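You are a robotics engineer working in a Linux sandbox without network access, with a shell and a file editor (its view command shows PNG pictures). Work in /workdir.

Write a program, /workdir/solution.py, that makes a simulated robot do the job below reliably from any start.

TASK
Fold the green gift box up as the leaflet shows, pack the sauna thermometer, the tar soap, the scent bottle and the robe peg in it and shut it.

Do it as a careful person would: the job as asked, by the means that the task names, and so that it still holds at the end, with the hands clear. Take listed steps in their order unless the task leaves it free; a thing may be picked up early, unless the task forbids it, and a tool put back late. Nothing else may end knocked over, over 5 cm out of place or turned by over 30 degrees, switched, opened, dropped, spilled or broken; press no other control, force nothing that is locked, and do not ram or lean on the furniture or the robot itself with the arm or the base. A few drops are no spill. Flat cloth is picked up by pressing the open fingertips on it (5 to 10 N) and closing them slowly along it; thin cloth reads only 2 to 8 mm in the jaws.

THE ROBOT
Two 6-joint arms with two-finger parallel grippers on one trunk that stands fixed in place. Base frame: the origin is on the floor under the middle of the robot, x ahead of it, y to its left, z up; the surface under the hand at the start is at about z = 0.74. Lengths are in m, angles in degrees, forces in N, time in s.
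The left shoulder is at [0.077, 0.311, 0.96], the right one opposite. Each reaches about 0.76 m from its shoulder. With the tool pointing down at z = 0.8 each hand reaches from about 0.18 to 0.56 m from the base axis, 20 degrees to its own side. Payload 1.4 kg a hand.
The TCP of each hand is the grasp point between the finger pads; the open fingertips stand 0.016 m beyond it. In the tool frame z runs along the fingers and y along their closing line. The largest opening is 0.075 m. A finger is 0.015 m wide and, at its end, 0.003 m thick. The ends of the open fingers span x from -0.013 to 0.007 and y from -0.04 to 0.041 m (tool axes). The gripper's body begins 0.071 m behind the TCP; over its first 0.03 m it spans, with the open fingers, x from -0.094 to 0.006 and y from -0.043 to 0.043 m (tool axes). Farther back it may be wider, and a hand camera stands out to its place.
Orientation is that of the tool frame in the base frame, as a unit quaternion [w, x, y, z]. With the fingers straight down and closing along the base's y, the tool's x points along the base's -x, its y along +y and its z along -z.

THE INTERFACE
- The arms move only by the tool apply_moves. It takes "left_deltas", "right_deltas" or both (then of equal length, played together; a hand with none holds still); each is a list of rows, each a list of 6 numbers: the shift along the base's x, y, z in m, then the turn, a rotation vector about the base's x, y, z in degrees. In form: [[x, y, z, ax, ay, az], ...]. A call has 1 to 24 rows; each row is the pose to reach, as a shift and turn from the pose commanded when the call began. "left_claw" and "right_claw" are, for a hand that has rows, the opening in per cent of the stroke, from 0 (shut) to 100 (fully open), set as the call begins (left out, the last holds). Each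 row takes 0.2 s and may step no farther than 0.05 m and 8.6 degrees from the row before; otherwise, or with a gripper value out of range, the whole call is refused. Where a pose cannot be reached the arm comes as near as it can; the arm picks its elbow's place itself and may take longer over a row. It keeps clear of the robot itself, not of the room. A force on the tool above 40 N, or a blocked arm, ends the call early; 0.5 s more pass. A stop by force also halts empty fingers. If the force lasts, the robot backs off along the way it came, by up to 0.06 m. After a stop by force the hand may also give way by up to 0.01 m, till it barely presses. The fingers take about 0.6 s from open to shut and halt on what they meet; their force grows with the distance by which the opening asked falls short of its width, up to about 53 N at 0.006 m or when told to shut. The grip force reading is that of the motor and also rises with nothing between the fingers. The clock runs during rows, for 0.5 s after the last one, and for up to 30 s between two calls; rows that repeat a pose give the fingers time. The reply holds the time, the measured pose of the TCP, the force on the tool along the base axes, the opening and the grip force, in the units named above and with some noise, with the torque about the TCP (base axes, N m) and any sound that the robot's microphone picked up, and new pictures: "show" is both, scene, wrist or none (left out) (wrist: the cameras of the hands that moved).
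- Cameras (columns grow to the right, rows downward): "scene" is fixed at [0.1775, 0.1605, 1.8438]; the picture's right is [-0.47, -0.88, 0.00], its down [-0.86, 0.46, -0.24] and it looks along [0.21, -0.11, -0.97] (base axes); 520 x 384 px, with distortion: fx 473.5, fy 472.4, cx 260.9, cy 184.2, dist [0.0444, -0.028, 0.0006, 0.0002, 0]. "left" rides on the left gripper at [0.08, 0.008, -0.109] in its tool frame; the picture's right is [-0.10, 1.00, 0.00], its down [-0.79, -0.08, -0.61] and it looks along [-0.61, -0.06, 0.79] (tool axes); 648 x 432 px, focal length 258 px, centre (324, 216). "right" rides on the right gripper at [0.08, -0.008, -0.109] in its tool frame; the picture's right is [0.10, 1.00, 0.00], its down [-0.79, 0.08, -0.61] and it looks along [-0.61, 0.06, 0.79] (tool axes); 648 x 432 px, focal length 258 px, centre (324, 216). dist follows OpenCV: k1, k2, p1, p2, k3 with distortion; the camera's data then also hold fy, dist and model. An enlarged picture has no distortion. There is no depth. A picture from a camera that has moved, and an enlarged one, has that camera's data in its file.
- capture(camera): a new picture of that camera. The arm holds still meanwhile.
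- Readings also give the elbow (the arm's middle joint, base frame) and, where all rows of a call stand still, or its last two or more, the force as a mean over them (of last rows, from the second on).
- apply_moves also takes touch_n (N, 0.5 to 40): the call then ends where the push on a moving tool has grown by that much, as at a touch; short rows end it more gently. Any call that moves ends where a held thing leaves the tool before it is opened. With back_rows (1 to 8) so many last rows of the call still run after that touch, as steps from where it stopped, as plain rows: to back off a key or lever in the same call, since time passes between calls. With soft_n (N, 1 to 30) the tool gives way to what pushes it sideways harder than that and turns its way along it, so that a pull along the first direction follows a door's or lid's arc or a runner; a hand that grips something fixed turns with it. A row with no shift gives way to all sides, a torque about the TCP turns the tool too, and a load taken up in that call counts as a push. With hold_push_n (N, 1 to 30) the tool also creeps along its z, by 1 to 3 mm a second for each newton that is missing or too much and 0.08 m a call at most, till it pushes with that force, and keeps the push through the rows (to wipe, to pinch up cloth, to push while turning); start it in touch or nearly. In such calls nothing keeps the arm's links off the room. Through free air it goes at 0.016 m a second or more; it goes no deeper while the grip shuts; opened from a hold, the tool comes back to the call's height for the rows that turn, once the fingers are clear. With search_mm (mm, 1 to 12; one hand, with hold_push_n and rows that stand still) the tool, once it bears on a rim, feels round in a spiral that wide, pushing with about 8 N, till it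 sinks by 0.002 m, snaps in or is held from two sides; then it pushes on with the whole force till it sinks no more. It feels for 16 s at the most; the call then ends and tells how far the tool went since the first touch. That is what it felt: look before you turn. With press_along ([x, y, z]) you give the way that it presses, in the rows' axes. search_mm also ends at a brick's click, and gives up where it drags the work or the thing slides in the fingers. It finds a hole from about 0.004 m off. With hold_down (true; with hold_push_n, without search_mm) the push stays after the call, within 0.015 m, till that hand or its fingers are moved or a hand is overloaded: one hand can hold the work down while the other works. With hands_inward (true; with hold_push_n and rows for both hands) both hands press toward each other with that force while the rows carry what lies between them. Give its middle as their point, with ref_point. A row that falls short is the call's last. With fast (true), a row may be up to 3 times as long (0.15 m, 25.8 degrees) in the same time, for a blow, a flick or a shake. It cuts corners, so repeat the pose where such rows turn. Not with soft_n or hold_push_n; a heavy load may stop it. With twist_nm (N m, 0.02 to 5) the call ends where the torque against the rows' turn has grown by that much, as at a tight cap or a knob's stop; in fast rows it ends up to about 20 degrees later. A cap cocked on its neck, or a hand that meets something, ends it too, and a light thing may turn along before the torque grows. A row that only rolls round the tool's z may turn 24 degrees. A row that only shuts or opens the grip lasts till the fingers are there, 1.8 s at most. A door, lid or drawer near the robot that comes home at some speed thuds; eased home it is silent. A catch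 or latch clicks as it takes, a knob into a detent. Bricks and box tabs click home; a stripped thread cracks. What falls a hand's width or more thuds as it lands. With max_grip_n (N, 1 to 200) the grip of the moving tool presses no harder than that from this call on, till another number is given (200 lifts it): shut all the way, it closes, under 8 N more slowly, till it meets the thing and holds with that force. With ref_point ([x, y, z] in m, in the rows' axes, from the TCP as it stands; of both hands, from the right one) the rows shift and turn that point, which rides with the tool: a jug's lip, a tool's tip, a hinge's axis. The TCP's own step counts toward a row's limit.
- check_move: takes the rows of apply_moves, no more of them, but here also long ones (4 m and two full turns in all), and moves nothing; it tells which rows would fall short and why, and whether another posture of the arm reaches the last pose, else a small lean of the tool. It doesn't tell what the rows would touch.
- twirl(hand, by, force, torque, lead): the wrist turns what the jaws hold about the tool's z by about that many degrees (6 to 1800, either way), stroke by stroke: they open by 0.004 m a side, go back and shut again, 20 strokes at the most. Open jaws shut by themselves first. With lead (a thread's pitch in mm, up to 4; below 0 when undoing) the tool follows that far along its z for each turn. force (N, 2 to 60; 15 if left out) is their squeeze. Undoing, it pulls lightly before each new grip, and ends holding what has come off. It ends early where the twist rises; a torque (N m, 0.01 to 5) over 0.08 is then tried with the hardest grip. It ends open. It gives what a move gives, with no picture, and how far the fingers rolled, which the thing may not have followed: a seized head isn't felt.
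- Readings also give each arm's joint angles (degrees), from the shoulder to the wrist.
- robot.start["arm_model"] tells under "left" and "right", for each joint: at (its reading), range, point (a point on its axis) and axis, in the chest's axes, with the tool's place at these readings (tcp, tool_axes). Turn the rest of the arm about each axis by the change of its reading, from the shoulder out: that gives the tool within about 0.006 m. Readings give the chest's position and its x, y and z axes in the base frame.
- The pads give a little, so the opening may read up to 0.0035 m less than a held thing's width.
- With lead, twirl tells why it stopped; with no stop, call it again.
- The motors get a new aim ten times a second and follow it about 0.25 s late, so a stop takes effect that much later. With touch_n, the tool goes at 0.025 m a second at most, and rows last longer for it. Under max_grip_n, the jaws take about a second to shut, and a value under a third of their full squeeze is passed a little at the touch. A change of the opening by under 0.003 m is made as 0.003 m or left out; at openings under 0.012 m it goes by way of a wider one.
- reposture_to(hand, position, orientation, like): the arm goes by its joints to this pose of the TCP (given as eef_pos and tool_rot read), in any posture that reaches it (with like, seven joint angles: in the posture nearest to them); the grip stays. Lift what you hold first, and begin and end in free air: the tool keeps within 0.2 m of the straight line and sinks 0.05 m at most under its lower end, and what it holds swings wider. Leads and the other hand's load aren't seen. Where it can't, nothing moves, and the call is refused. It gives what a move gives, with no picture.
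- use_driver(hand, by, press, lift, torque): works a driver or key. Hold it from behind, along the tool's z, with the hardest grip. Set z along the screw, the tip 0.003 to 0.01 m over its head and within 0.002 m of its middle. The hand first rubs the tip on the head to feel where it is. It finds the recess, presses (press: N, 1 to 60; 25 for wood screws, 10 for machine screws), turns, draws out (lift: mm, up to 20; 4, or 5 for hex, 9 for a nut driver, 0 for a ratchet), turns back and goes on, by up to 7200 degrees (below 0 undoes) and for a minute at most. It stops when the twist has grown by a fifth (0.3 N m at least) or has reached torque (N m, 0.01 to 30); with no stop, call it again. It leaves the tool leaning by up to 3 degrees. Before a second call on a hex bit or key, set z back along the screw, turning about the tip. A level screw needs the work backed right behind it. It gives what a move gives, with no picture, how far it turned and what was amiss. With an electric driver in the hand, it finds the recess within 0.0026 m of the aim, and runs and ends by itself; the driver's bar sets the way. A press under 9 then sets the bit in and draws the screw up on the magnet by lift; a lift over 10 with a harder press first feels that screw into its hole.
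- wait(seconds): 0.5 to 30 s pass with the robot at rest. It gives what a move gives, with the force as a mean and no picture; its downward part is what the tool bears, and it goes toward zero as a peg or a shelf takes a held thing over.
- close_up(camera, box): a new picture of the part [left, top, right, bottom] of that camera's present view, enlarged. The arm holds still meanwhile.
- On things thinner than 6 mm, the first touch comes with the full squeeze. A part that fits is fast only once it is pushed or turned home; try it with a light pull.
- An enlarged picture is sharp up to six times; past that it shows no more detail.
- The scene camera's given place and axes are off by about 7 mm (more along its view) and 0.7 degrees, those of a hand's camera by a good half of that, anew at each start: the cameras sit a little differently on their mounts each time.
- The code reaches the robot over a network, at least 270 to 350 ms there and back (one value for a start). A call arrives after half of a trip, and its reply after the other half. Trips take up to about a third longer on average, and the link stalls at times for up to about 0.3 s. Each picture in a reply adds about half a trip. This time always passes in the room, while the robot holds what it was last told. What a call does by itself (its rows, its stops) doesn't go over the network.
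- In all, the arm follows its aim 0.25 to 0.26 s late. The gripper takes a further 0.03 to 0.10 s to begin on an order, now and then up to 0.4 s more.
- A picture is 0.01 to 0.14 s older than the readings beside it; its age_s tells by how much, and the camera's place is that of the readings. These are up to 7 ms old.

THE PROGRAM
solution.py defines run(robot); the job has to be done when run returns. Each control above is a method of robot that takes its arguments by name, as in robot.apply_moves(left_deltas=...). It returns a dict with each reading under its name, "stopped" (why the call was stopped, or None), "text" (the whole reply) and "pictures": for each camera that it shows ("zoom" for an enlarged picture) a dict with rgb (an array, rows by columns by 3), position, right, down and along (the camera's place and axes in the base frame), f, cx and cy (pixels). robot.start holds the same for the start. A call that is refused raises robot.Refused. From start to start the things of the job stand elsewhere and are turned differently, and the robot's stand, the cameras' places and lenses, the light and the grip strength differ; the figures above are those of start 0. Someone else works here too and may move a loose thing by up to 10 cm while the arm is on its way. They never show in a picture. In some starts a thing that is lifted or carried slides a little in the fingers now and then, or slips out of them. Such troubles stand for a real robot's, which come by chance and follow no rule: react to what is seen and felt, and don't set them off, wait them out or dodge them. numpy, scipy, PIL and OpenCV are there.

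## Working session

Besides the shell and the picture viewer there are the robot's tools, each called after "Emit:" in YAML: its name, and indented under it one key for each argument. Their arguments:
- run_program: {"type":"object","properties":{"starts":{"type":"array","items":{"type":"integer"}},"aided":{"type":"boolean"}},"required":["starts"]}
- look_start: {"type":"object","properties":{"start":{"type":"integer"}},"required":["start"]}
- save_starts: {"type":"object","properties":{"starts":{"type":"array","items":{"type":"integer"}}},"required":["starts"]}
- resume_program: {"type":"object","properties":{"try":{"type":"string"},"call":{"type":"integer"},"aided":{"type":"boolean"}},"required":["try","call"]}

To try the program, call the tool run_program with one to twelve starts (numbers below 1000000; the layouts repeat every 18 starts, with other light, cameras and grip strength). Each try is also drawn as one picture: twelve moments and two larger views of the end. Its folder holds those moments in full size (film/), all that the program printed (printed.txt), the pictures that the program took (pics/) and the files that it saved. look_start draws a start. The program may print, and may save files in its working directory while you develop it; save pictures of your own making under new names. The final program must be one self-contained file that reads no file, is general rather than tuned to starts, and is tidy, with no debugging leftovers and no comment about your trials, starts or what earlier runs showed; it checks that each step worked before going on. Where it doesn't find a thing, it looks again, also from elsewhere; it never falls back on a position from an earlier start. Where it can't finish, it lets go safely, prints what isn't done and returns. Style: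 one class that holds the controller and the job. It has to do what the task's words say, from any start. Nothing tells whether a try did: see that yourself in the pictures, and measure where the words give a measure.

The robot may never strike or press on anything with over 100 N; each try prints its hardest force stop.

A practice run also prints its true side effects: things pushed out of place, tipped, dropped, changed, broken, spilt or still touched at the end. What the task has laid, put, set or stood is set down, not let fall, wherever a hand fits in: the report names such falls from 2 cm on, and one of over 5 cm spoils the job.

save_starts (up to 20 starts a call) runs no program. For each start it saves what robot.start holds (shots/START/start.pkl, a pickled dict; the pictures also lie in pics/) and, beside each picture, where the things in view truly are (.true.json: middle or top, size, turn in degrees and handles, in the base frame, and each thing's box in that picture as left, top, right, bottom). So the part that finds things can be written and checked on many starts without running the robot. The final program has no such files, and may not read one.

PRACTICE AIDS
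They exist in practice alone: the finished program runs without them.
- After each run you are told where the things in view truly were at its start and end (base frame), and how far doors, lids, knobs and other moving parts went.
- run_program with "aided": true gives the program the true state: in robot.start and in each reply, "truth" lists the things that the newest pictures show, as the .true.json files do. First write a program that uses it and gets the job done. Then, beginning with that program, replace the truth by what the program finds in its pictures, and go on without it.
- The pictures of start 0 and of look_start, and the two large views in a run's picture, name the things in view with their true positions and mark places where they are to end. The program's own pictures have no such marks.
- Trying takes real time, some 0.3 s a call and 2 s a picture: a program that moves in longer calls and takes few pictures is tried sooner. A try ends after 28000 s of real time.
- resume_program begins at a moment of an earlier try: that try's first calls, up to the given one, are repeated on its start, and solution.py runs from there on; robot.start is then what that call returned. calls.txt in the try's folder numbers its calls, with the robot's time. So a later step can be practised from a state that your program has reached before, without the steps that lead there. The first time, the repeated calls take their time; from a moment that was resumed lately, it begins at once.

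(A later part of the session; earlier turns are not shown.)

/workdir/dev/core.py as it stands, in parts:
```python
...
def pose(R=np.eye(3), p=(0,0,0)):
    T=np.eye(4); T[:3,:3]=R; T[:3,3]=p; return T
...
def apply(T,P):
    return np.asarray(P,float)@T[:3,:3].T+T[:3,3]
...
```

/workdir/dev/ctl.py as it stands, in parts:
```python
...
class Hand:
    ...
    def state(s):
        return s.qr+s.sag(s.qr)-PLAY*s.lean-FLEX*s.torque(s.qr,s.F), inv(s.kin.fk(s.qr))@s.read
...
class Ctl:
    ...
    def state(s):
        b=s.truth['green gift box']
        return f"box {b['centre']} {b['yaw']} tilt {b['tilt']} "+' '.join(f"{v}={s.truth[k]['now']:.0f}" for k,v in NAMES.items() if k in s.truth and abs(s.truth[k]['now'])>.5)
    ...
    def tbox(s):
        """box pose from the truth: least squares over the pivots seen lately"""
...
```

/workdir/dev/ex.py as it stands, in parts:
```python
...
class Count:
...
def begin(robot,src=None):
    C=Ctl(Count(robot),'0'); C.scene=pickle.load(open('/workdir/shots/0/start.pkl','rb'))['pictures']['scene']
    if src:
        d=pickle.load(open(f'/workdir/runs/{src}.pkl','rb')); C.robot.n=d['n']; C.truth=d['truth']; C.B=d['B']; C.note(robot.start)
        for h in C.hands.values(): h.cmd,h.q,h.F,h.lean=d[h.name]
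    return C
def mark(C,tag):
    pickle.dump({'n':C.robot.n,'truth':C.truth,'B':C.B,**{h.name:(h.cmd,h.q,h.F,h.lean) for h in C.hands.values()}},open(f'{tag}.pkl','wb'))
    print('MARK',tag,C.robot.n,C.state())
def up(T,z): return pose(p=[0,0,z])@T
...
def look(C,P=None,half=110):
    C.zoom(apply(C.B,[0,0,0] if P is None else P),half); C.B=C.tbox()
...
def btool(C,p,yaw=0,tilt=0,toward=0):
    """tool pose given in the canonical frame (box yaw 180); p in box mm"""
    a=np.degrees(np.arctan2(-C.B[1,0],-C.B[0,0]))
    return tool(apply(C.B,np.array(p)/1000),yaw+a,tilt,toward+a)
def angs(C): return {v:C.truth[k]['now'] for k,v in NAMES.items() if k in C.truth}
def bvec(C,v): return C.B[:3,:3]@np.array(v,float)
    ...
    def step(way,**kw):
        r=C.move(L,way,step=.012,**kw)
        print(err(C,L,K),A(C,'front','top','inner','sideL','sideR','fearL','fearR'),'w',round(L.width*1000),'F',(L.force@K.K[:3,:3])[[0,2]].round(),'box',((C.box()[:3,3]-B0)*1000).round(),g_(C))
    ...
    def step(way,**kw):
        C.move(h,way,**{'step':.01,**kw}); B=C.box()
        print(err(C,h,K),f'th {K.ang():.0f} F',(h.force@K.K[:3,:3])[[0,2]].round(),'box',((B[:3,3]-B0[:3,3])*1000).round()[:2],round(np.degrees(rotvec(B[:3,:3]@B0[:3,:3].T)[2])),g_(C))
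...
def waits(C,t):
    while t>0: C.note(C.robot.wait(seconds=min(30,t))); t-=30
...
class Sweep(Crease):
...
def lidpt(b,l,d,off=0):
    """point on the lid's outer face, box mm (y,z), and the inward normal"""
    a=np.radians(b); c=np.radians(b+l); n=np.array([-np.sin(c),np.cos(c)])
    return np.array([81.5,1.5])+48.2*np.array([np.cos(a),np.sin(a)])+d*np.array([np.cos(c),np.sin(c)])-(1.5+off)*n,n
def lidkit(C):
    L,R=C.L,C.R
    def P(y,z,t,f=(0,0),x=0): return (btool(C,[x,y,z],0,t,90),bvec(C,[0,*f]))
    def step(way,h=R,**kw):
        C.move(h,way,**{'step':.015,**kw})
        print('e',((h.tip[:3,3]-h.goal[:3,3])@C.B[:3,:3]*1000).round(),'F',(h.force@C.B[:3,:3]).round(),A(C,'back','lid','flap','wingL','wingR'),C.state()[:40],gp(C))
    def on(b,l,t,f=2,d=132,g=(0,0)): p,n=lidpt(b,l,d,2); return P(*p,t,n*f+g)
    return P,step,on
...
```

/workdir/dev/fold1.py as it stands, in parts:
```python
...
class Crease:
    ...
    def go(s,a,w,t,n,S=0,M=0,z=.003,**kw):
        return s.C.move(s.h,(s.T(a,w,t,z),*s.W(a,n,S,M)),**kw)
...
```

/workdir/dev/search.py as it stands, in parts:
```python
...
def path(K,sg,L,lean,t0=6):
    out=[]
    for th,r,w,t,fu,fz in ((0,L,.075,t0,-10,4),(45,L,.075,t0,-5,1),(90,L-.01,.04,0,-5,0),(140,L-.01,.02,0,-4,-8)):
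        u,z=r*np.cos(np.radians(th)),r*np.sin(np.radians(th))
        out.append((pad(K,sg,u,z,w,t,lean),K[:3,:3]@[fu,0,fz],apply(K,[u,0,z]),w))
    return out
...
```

Emit:
resume_program:
  try: "068_start0"
  call: 240
  aided: true

```text
start 0: the program ran to its end; ended at 740 s after 72 calls; force stops 0; side effects: wj box flap is still touched; picture: runs/076_start0/film.png
truly, at the start (base frame, m): green gift box middle [0.347, 0.009, 0.741], turned -166.0 degrees; sauna thermometer middle [0.52, 0.206, 0.752], turned 115.0 degrees; green gift box inside top [0.348, 0.008, 0.743], turned -166.0 degrees; tar soap middle [0.466, 0.365, 0.752], turned -55.0 degrees; scent bottle middle [0.255, -0.38, 0.752], turned -120.0 degrees; robe peg middle [0.385, -0.379, 0.755], turned 104.0 degrees; green gift box lid middle [0.396, -0.191, 0.741], turned to 0.0 degrees (shut 90.0, open 0.0); green gift box right lid wing middle [0.285, -0.222, 0.741], turned to 0.0 degrees (shut 90.0, open 0.0); green gift box back wall middle [0.372, -0.094, 0.741], turned to -0.0 degrees (shut 90.0, open 0.0); green gift box right back ear middle [0.25, -0.123, 0.741], turned to 0.0 degrees (shut 90.0, open 0.0); green gift box lid flap middle [0.419, -0.284, 0.741], turned to 0.0 degrees (shut 90.0, open 0.0); green gift box left lid wing middle [0.509, -0.167, 0.741], turned to 0.0 degrees (shut 90.0, open 0.0); green gift box left back ear middle [0.494, -0.063, 0.741], turned to 0.0 degrees (shut 90.0, open 0.0); green gift box right side middle [0.225, -0.021, 0.741], turned to 0.0 degrees (shut 90.0, open 0.0); green gift box left side middle [0.469, 0.039, 0.741], turned to 0.0 degrees (shut 90.0, open 0.0); green gift box front wall middle [0.322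, 0.112, 0.741], turned to -0.0 degrees (shut 90.0, open 0.0)
truly, at the end (base frame, m): green gift box middle [0.353, 0.051, 0.741], turned -180.0 degrees; sauna thermometer middle [0.53, 0.211, 0.752], turned 117.0 degrees; green gift box inside top [0.353, 0.049, 0.743], turned -180.0 degrees; tar soap middle [0.466, 0.365, 0.752], turned -55.0 degrees; scent bottle middle [0.255, -0.38, 0.752], turned -120.0 degrees; robe peg middle [0.385, -0.379, 0.755], turned 104.0 degrees; green gift box lid flap middle [0.352, 0.131, 0.834], turned to 27.8 degrees (shut 90.0, open 0.0); green gift box wall top middle [0.352, 0.13, 0.79], turned to 87.2 degrees (shut 90.0, open 0.0); green gift box lid middle [0.353, 0.039, 0.813], turned to 76.3 degrees (shut 90.0, open 0.0); green gift box front wall middle [0.352, 0.133, 0.766], turned to 89.4 degrees (shut 90.0, open 0.0); green gift box left lid wing middle [0.446, 0.048, 0.797], turned to 100.6 degrees (shut 90.0, open 0.0); green gift box right lid wing middle [0.258, 0.047, 0.797], turned to 95.9 degrees (shut 90.0, open 0.0); green gift box back wall middle [0.353, -0.032, 0.766], turned to 85.6 degrees (shut 90.0, open 0.0); green gift box left side middle [0.454, 0.052, 0.766], turned to 91.4 degrees (shut 90.0, open 0.0); green gift box right side middle [0.252, 0.051, 0.766], turned to 91.4 degrees (shut 90.0, open 0.0); green gift box left back ear middle [0.427, -0.027, 0.765], turned to 90.3 degrees (shut 90.0, open 0.0)
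truly, parts that move: green gift box lid turns from 90 (shut) to 0 (open) degrees: 0 at the start, -0.3 to 88.1 on the way, 76.3 at the end; green gift box right lid wing turns from 90 (shut) to 0 (open) degrees: 0 at the start, 0 to 166.2 on the way, 95.9 at the end; green gift box back wall turns from 90 (shut) to 0 (open) degrees: -0 at the start, -0.3 to 90.6 on the way, 85.6 at the end; green gift box right back ear turns from 90 (shut) to 0 (open) degrees: 0 at the start, 0 to 92.9 on the way, 92.7 at the end; green gift box lid flap turns from 90 (shut) to 0 (open) degrees: 0 at the start, 0 to 103.2 on the way, 27.8 at the end; green gift box left lid wing turns from 90 (shut) to 0 (open) degrees: 0 at the start, 0 to 131.3 on the way, 100.6 at the end; green gift box left back ear turns from 90 (shut) to 0 (open) degrees: 0 at the start, 0 to 90.4 on the way, 90.3 at the end; green gift box right side turns from 90 (shut) to 0 (open) degrees: 0 at the start, 0 to 91.5 on the way, 91.4 at the end
2] 180.0 tilt 0 fr gap 280
e [-1. -4. -0.] F [ 6.  5. -2.] back=68 lid=45 flap=53 wingL=101 wingR=96 box [0.35, 0.011, 0.741] 179.0 tilt 0 fr gap 61
e [ 0.  1. -1.] F [ 1. -1.  2.] back=68 lid=19 flap=53 wingL=101 wingR=96 box [0.35, 0.01, 0.741] 180.0 tilt 0 fro gap 256
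e [ 3.  2. -2.] F [ 2. -1. 11.] back=68 lid=19 flap=53 wingL=101 wingR=96 box [0.35, 0.01, 0.741] 180.0 tilt 0 fro gap 304
e [ 1. -1. -2.] F [2. 3. 0.] back=90 lid=50 flap=53 wingL=101 wingR=96 box [0.35, 0.01, 0.741] 180.0 tilt 0 fro gap 62
MARK half 298 box [0.35, 0.01, 0.741] 180.0 tilt 0 front=89 top=87 inner=92 back=90 lid=50 flap=53 sideR=92 sideL=91 fearR=90 fearL=90 bearR=93 bearL=90 wingR=96 wingL=101
e [3. 1. 1.] F [-0. -0. -2.] back=90 lid=50 flap=53 wingL=101 wingR=96 box [0.35, 0.013, 0.741] 180.0 tilt 0 fr gap 77
e [ 4.  0. -2.] F [3. 1. 0.] back=90 lid=50 flap=53 wingL=101 wingR=96 box [0.35, 0.013, 0.741] 180.0 tilt 0 fr gap 127
e [ 1.  2. -1.] F [0. 1. 3.] back=90 lid=70 flap=53 wingL=101 wingR=96 box [0.35, 0.027, 0.741] 180.0 tilt 0 fr gap 81
MARK low 301 box [0.35, 0.027, 0.741] 180.0 tilt 0 front=89 top=87 inner=92 back=90 lid=70 flap=53 sideR=92 sideL=91 fearR=90 fearL=90 bearR=93 bearL=90 wingR=96 wingL=101
e [  1.  -7. -13.] F [ 1. -4. -0.] back=87 lid=75 flap=82 wingL=101 wingR=96 box [0.349, 0.025, 0.741] -180.0 tilt 0  gap 64
box [0.35, 0.025, 0.741] -180.0 tilt 0 front=89 top=87 inner=92 back=91 lid=73 flap=88 sideR=92 sideL=91 fearR=90 fearL=90 bearR=93 bearL=90 wingR=96 wingL=101
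e [-0. -1.  0.] F [ 0.  1. -2.] back=90 lid=84 flap=25 wingL=101 wingR=96 box [0.351, 0.036, 0.741] -179.0 tilt 0  gap 78
MARK tucked 306 box [0.351, 0.036, 0.741] -179.0 tilt 0 front=89 top=87 inner=92 back=90 lid=84 flap=25 sideR=92 sideL=91 fearR=90 fearL=90 bearR=93 bearL=90 wingR=96 wingL=101
e [ 1. 12.  3.] F [ 1.  5. 14.] back=90 lid=88 flap=5 wingL=101 wingR=96 box [0.351, 0.039, 0.741] -179.0 tilt 0  gap 70
MARK down 308 box [0.351, 0.039, 0.741] -179.0 tilt 0 front=89 top=87 inner=92 back=91 lid=88 flap=5 sideR=91 sideL=91 fearR=90 fearL=90 bearR=93 bearL=90 wingR=96 wingL=101
e [-1.  3. -0.] F [ 4.  3. -1.] back=89 lid=79 flap=23 wingL=101 wingR=96 box [0.352, 0.05, 0.741] -180.0 tilt 0 f gap 64
e [-2. -1.  3.] F [-1. -1. -1.] back=86 lid=77 flap=28 wingL=101 wingR=96 box [0.353, 0.051, 0.741] -180.0 tilt 0  gap 83
box [0.353, 0.051, 0.741] -180.0 tilt 0 front=89 top=87 inner=92 back=86 lid=76 flap=28 sideR=91 sideL=91 fearR=90 fearL=90 bearR=93 bearL=90 wingR=96 wingL=101
```

```bash
cd /workdir; cat > solution.py <<'E'
import sys; sys.path.insert(0,'/workdir/dev')
from ex import *
def run(robot):
    C=begin(robot,'076_start0/low'); L,R=C.L,C.R; P,step,on=lidkit(C)
    def Lp(y,z,f=0,v=0): return (btool(C,[0,y,z],0,50,-90),bvec(C,[0,f,v]))
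    step([Lp(-105,92),Lp(-85,88,2,1),Lp(-70,80,4,1),Lp(-62,76,5,1)],h=L,step=.008,hold=1); look(C,[0,0,.05],90)
    C.go(left=[Lp(-66,68,5,1)],right=[on(90,79,20,3)],step=.005,hold=1); print(C.state())
    C.go(left=[Lp(-70,60,4,1)],right=[on(90,84,20,4)],step=.005,hold=1); print(C.state()); look(C,[0,0,.05],90)
    step([Lp(-100,65),Lp(-140,100)],h=L); look(C,[0,0,.05],90); mark(C,'tucked')
    step([on(90,88,20,4),on(90,90,20,6),on(90,91,20,10)],hold=2); look(C,[0,0,.05],90); mark(C,'down')
    step([on(90,88,20,0),on(90,80,20,0)]); step([on(90,60,20,0)]); waits(C,30); look(C,[0,0,.05],90); print(C.state())
E
python3 dev/dry.py
```

```text
TIGHT ['run:6', 'step:441'] joint 33 plat 95 gap -7 elbow 41 ('left', 5, array([ 11.,  31., 119.,  16.,  41.,  17.]))
TIGHT ['run:7'] joint 32 plat 93 gap -11 elbow 41 ('left', 5, array([ 11.,  33., 119.,  16.,  41.,  16.]))
TIGHT ['run:8'] joint 33 plat 91 gap -13 elbow 40 ('left', 5, array([ 10.,  33., 119.,  15.,  41.,  16.]))
TIGHT ['run:9', 'step:441'] joint 34 plat 91 gap -9 elbow 41 ('left', 5, array([  8.,  34., 119.,  17.,  41.,  13.]))
dry ok
```

Emit:
resume_program:
  try: "076_start0"
  call: 301
  aided: true

```text
start 0: the program ran to its end; ended at 743 s after 13 calls; force stops 0; side effects: wj box lid is still touched; picture: runs/077_start0/film.png
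truly, at the start (base frame, m): green gift box middle [0.347, 0.009, 0.741], turned -166.0 degrees; sauna thermometer middle [0.52, 0.206, 0.752], turned 115.0 degrees; green gift box inside top [0.348, 0.008, 0.743], turned -166.0 degrees; tar soap middle [0.466, 0.365, 0.752], turned -55.0 degrees; scent bottle middle [0.255, -0.38, 0.752], turned -120.0 degrees; robe peg middle [0.385, -0.379, 0.755], turned 104.0 degrees; green gift box lid middle [0.396, -0.191, 0.741], turned to 0.0 degrees (shut 90.0, open 0.0); green gift box right lid wing middle [0.285, -0.222, 0.741], turned to 0.0 degrees (shut 90.0, open 0.0); green gift box back wall middle [0.372, -0.094, 0.741], turned to -0.0 degrees (shut 90.0, open 0.0); green gift box right back ear middle [0.25, -0.123, 0.741], turned to 0.0 degrees (shut 90.0, open 0.0); green gift box lid flap middle [0.419, -0.284, 0.741], turned to 0.0 degrees (shut 90.0, open 0.0); green gift box left lid wing middle [0.509, -0.167, 0.741], turned to 0.0 degrees (shut 90.0, open 0.0); green gift box left back ear middle [0.494, -0.063, 0.741], turned to 0.0 degrees (shut 90.0, open 0.0); green gift box right side middle [0.225, -0.021, 0.741], turned to 0.0 degrees (shut 90.0, open 0.0); green gift box left side middle [0.469, 0.039, 0.741], turned to 0.0 degrees (shut 90.0, open 0.0); green gift box front wall middle [0.322, 0.112, 0.741], turned to -0.0 degrees (shut 90.0, open 0.0)
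truly, at the end (base frame, m): green gift box middle [0.347, 0.0, 0.741], turned 179.0 degrees; sauna thermometer middle [0.53, 0.211, 0.752], turned 117.0 degrees; green gift box inside top [0.347, -0.002, 0.743], turned 179.0 degrees; tar soap middle [0.466, 0.365, 0.752], turned -55.0 degrees; robe peg middle [0.385, -0.379, 0.755], turned 104.0 degrees; green gift box lid flap middle [0.348, 0.063, 0.872], turned to 23.0 degrees (shut 90.0, open 0.0); green gift box lid middle [0.347, -0.022, 0.829], turned to 65.6 degrees (shut 90.0, open 0.0); green gift box wall top middle [0.348, 0.078, 0.79], turned to 87.2 degrees (shut 90.0, open 0.0); green gift box front wall middle [0.348, 0.082, 0.766], turned to 89.4 degrees (shut 90.0, open 0.0); green gift box left lid wing middle [0.441, -0.011, 0.815], turned to 100.6 degrees (shut 90.0, open 0.0); green gift box right lid wing middle [0.252, -0.009, 0.815], turned to 95.9 degrees (shut 90.0, open 0.0); green gift box left side middle [0.448, -0.001, 0.766], turned to 91.4 degrees (shut 90.0, open 0.0); green gift box right side middle [0.246, 0.001, 0.766], turned to 91.4 degrees (shut 90.0, open 0.0); green gift box back wall middle [0.346, -0.085, 0.765], turned to 83.1 degrees (shut 90.0, open 0.0); green gift box left back ear middle [0.42, -0.079, 0.765], turned to 89.3 degrees (shut 90.0, open 0.0); green gift box right back ear middle [0.273, -0.078, 0.765], turned to 89.3 degrees (shut 90.0, open 0.0)
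truly, parts that move: green gift box lid turns from 90 (shut) to 0 (open) degrees: 0 at the start, -0.3 to 89.3 on the way, 65.6 at the end; green gift box right lid wing turns from 90 (shut) to 0 (open) degrees: 0 at the start, 0 to 166.2 on the way, 95.9 at the end; green gift box back wall turns from 90 (shut) to 0 (open) degrees: -0 at the start, -0.3 to 90.5 on the way, 83.1 at the end; green gift box right back ear turns from 90 (shut) to 0 (open) degrees: 0 at the start, 0 to 92.9 on the way, 89.3 at the end; green gift box lid flap turns from 90 (shut) to 0 (open) degrees: 0 at the start, 0 to 103.2 on the way, 23 at the end; green gift box left lid wing turns from 90 (shut) to 0 (open) degrees: 0 at the start, 0 to 131.3 on the way, 100.6 at the end; green gift box left back ear turns from 90 (shut) to 0 (open) degrees: 0 at the start, 0 to 90.4 on the way, 89.3 at the end; green gift box right side turns from 90 (shut) to 0 (open) degrees: 0 at the start, 0 to 91.5 on the way, 91.4 at the end
e [ 2. 11. 10.] F [ 1. -1.  1.] back=90 lid=74 flap=53 wingL=101 wingR=96 box [0.348, 0.004, 0.741] 180.0 tilt 0 f gap 27
box [0.347, -0.001, 0.741] 179.0 tilt 0 front=89 top=87 inner=92 back=90 lid=81 flap=53 sideR=92 sideL=91 fearR=90 fearL=90 bearR=93 bearL=90 wingR=96 wingL=101
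box [0.347, -0.001, 0.741] 179.0 tilt 0 front=89 top=87 inner=92 back=90 lid=85 flap=43 sideR=92 sideL=91 fearR=90 fearL=90 bearR=93 bearL=90 wingR=96 wingL=101
e [0. 1. 2.] F [-1.  1. -2.] back=90 lid=85 flap=42 wingL=101 wingR=96 box [0.347, -0.001, 0.741] 179.0 tilt 0  gap 86
MARK tucked 308 box [0.347, -0.001, 0.741] 179.0 tilt 0 front=89 top=87 inner=92 back=90 lid=85 flap=42 sideR=91 sideL=91 fearR=90 fearL=90 bearR=93 bearL=90 wingR=96 wingL=101
e [-1. -0.  3.] F [-1. -1. 14.] back=89 lid=89 flap=4 wingL=101 wingR=96 box [0.347, -0.001, 0.741] 179.0 tilt 0  gap 83
MARK down 310 box [0.347, -0.001, 0.741] 179.0 tilt 0 front=89 top=87 inner=92 back=89 lid=89 flap=4 sideR=91 sideL=91 fearR=90 fearL=90 bearR=93 bearL=90 wingR=96 wingL=101
e [-1.  2.  1.] F [ 2.  1. -1.] back=88 lid=82 flap=23 wingL=101 wingR=96 box [0.347, -0.001, 0.741] 179.0 tilt 0  gap 96
e [-1.  1.  2.] F [-1. -0. -2.] back=83 lid=66 flap=23 wingL=101 wingR=96 box [0.347, 0.0, 0.741] 179.0 tilt 0 fro gap 112
box [0.347, 0.0, 0.741] 179.0 tilt 0 front=89 top=87 inner=92 back=83 lid=66 flap=23 sideR=91 sideL=91 fearR=90 fearL=90 bearR=93 bearL=90 wingR=96 wingL=101
```

```bash
cd /workdir; cat >> dev/ex.py <<'E'
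def tuckkit(C):
    def span(l,d=63.5,f=3.5,b=0,t=None,w=75):
        p,n=lidpt(90,l,d,1); t=t or np.degrees(np.arccos((83.5-p[0])/w))
        return (btool(C,[0,*p],0,t,90)@pose(p=[0,-w/2000,0]),bvec(C,[0,*(n*f+[-b,0])]),apply(C.B,np.array([0,*p])/1000))
    def flap(l,a,r=31,f=0,off=0,t=50):
        p,n=lidpt(90,l,153,-1.5); c=np.radians(90+l+a); e=np.array([np.cos(c),np.sin(c)]); m=np.array([-e[1],e[0]])
        p=p+r*e-(3+off)*m
        return (btool(C,[0,*p],0,t,-90),bvec(C,[0,f,-.2*f]))
    return span,flap
E
cat > solution.py <<'E'
import sys; sys.path.insert(0,'/workdir/dev')
from ex import *
def run(robot):
    C=begin(robot,'076_start0/half'); L,R=C.L,C.R; P,step,on=lidkit(C); span,flap=tuckkit(C)
    step([span(50,110,2,t=30)],claw=100,step=.03)
    step([span(50,63.5,3.5,t=35)],step=.01)
    def Lp(y,z,f=0): return (btool(C,[0,y,z],0,50,-90),bvec(C,[0,f,0]))
    H=L.goal; step([H,H@pose(p=[0,0,-.03])],h=L,dF=5,claw=24)
    step(Lp(-125,95),h=L,claw=0)
    step([span(60),span(68)],hold=1); C.B=C.tbox(); look(C,[0,0,.05],90); mark(C,'low')
    l=angs(C)['lid']
    step([flap(l,53,off=12),flap(l,53,f=1)],h=L,step=.008)
    for part in (((65,3),(80,5)),((95,6.5),(112,7.5))):
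        C.go(left=[flap(l,a,f=f) for a,f in part],right=[span(68,b=f) for a,f in part],step=.005,hold=1); step([flap(l,*part[-1][:1],f=part[-1][1])],h=L)
    look(C,[0,0,.05],90)
    C.go(left=[flap(75,110,27,7.5),flap(81,105,18,7)],right=[span(76,b=7,f=5),span(83,b=6,f=6)],step=.004,hold=1); print(C.state()); look(C,[0,0,.05],90)
    C.go(left=[flap(81,100,18,0),Lp(-100,70),Lp(-140,100)],right=[span(84,f=6)],step=.015,dF=4); print(C.state()); look(C,[0,0,.05],90); mark(C,'tucked')
    step([span(88,f=10),span(91,f=20)],hold=2); look(C,[0,0,.05],90); mark(C,'down')
    step([span(90,f=0),span(80,f=0)]); step(up(R.goal,.07)); waits(C,30); look(C,[0,0,.05],90); print(C.state())
E
python3 dev/dry.py
```

```text
dry ok
```

```bash
cd /workdir; echo ------; cat solution.py
```

```text
------
import sys; sys.path.insert(0,'/workdir/dev')
from ex import *
def run(robot):
    C=begin(robot,'076_start0/half'); L,R=C.L,C.R; P,step,on=lidkit(C); span,flap=tuckkit(C)
    step([span(50,110,2,t=30)],claw=100,step=.03)
    step([span(50,63.5,3.5,t=35)],step=.01)
    def Lp(y,z,f=0): return (btool(C,[0,y,z],0,50,-90),bvec(C,[0,f,0]))
    H=L.goal; step([H,H@pose(p=[0,0,-.03])],h=L,dF=5,claw=24)
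    step(Lp(-125,95),h=L,claw=0)
    step([span(60),span(68)],hold=1); C.B=C.tbox(); look(C,[0,0,.05],90); mark(C,'low')
    l=angs(C)['lid']
    step([flap(l,53,off=12),flap(l,53,f=1)],h=L,step=.008)
    for part in (((65,3),(80,5)),((95,6.5),(112,7.5))):
        C.go(left=[flap(l,a,f=f) for a,f in part],right=[span(68,b=f) for a,f in part],step=.005,hold=1); step([flap(l,*part[-1][:1],f=part[-1][1])],h=L)
    look(C,[0,0,.05],90)
    C.go(left=[flap(75,110,27,7.5),flap(81,105,18,7)],right=[span(76,b=7,f=5),span(83,b=6,f=6)],step=.004,hold=1); print(C.state()); look(C,[0,0,.05],90)
    C.go(left=[flap(81,100,18,0),Lp(-100,70),Lp(-140,100)],right=[span(84,f=6)],step=.015,dF=4); print(C.state()); look(C,[0,0,.05],90); mark(C,'tucked')
    step([span(88,f=10),span(91,f=20)],hold=2); look(C,[0,0,.05],90); mark(C,'down')
    step([span(90,f=0),span(80,f=0)]); step(up(R.goal,.07)); waits(C,30); look(C,[0,0,.05],90); print(C.state())
```

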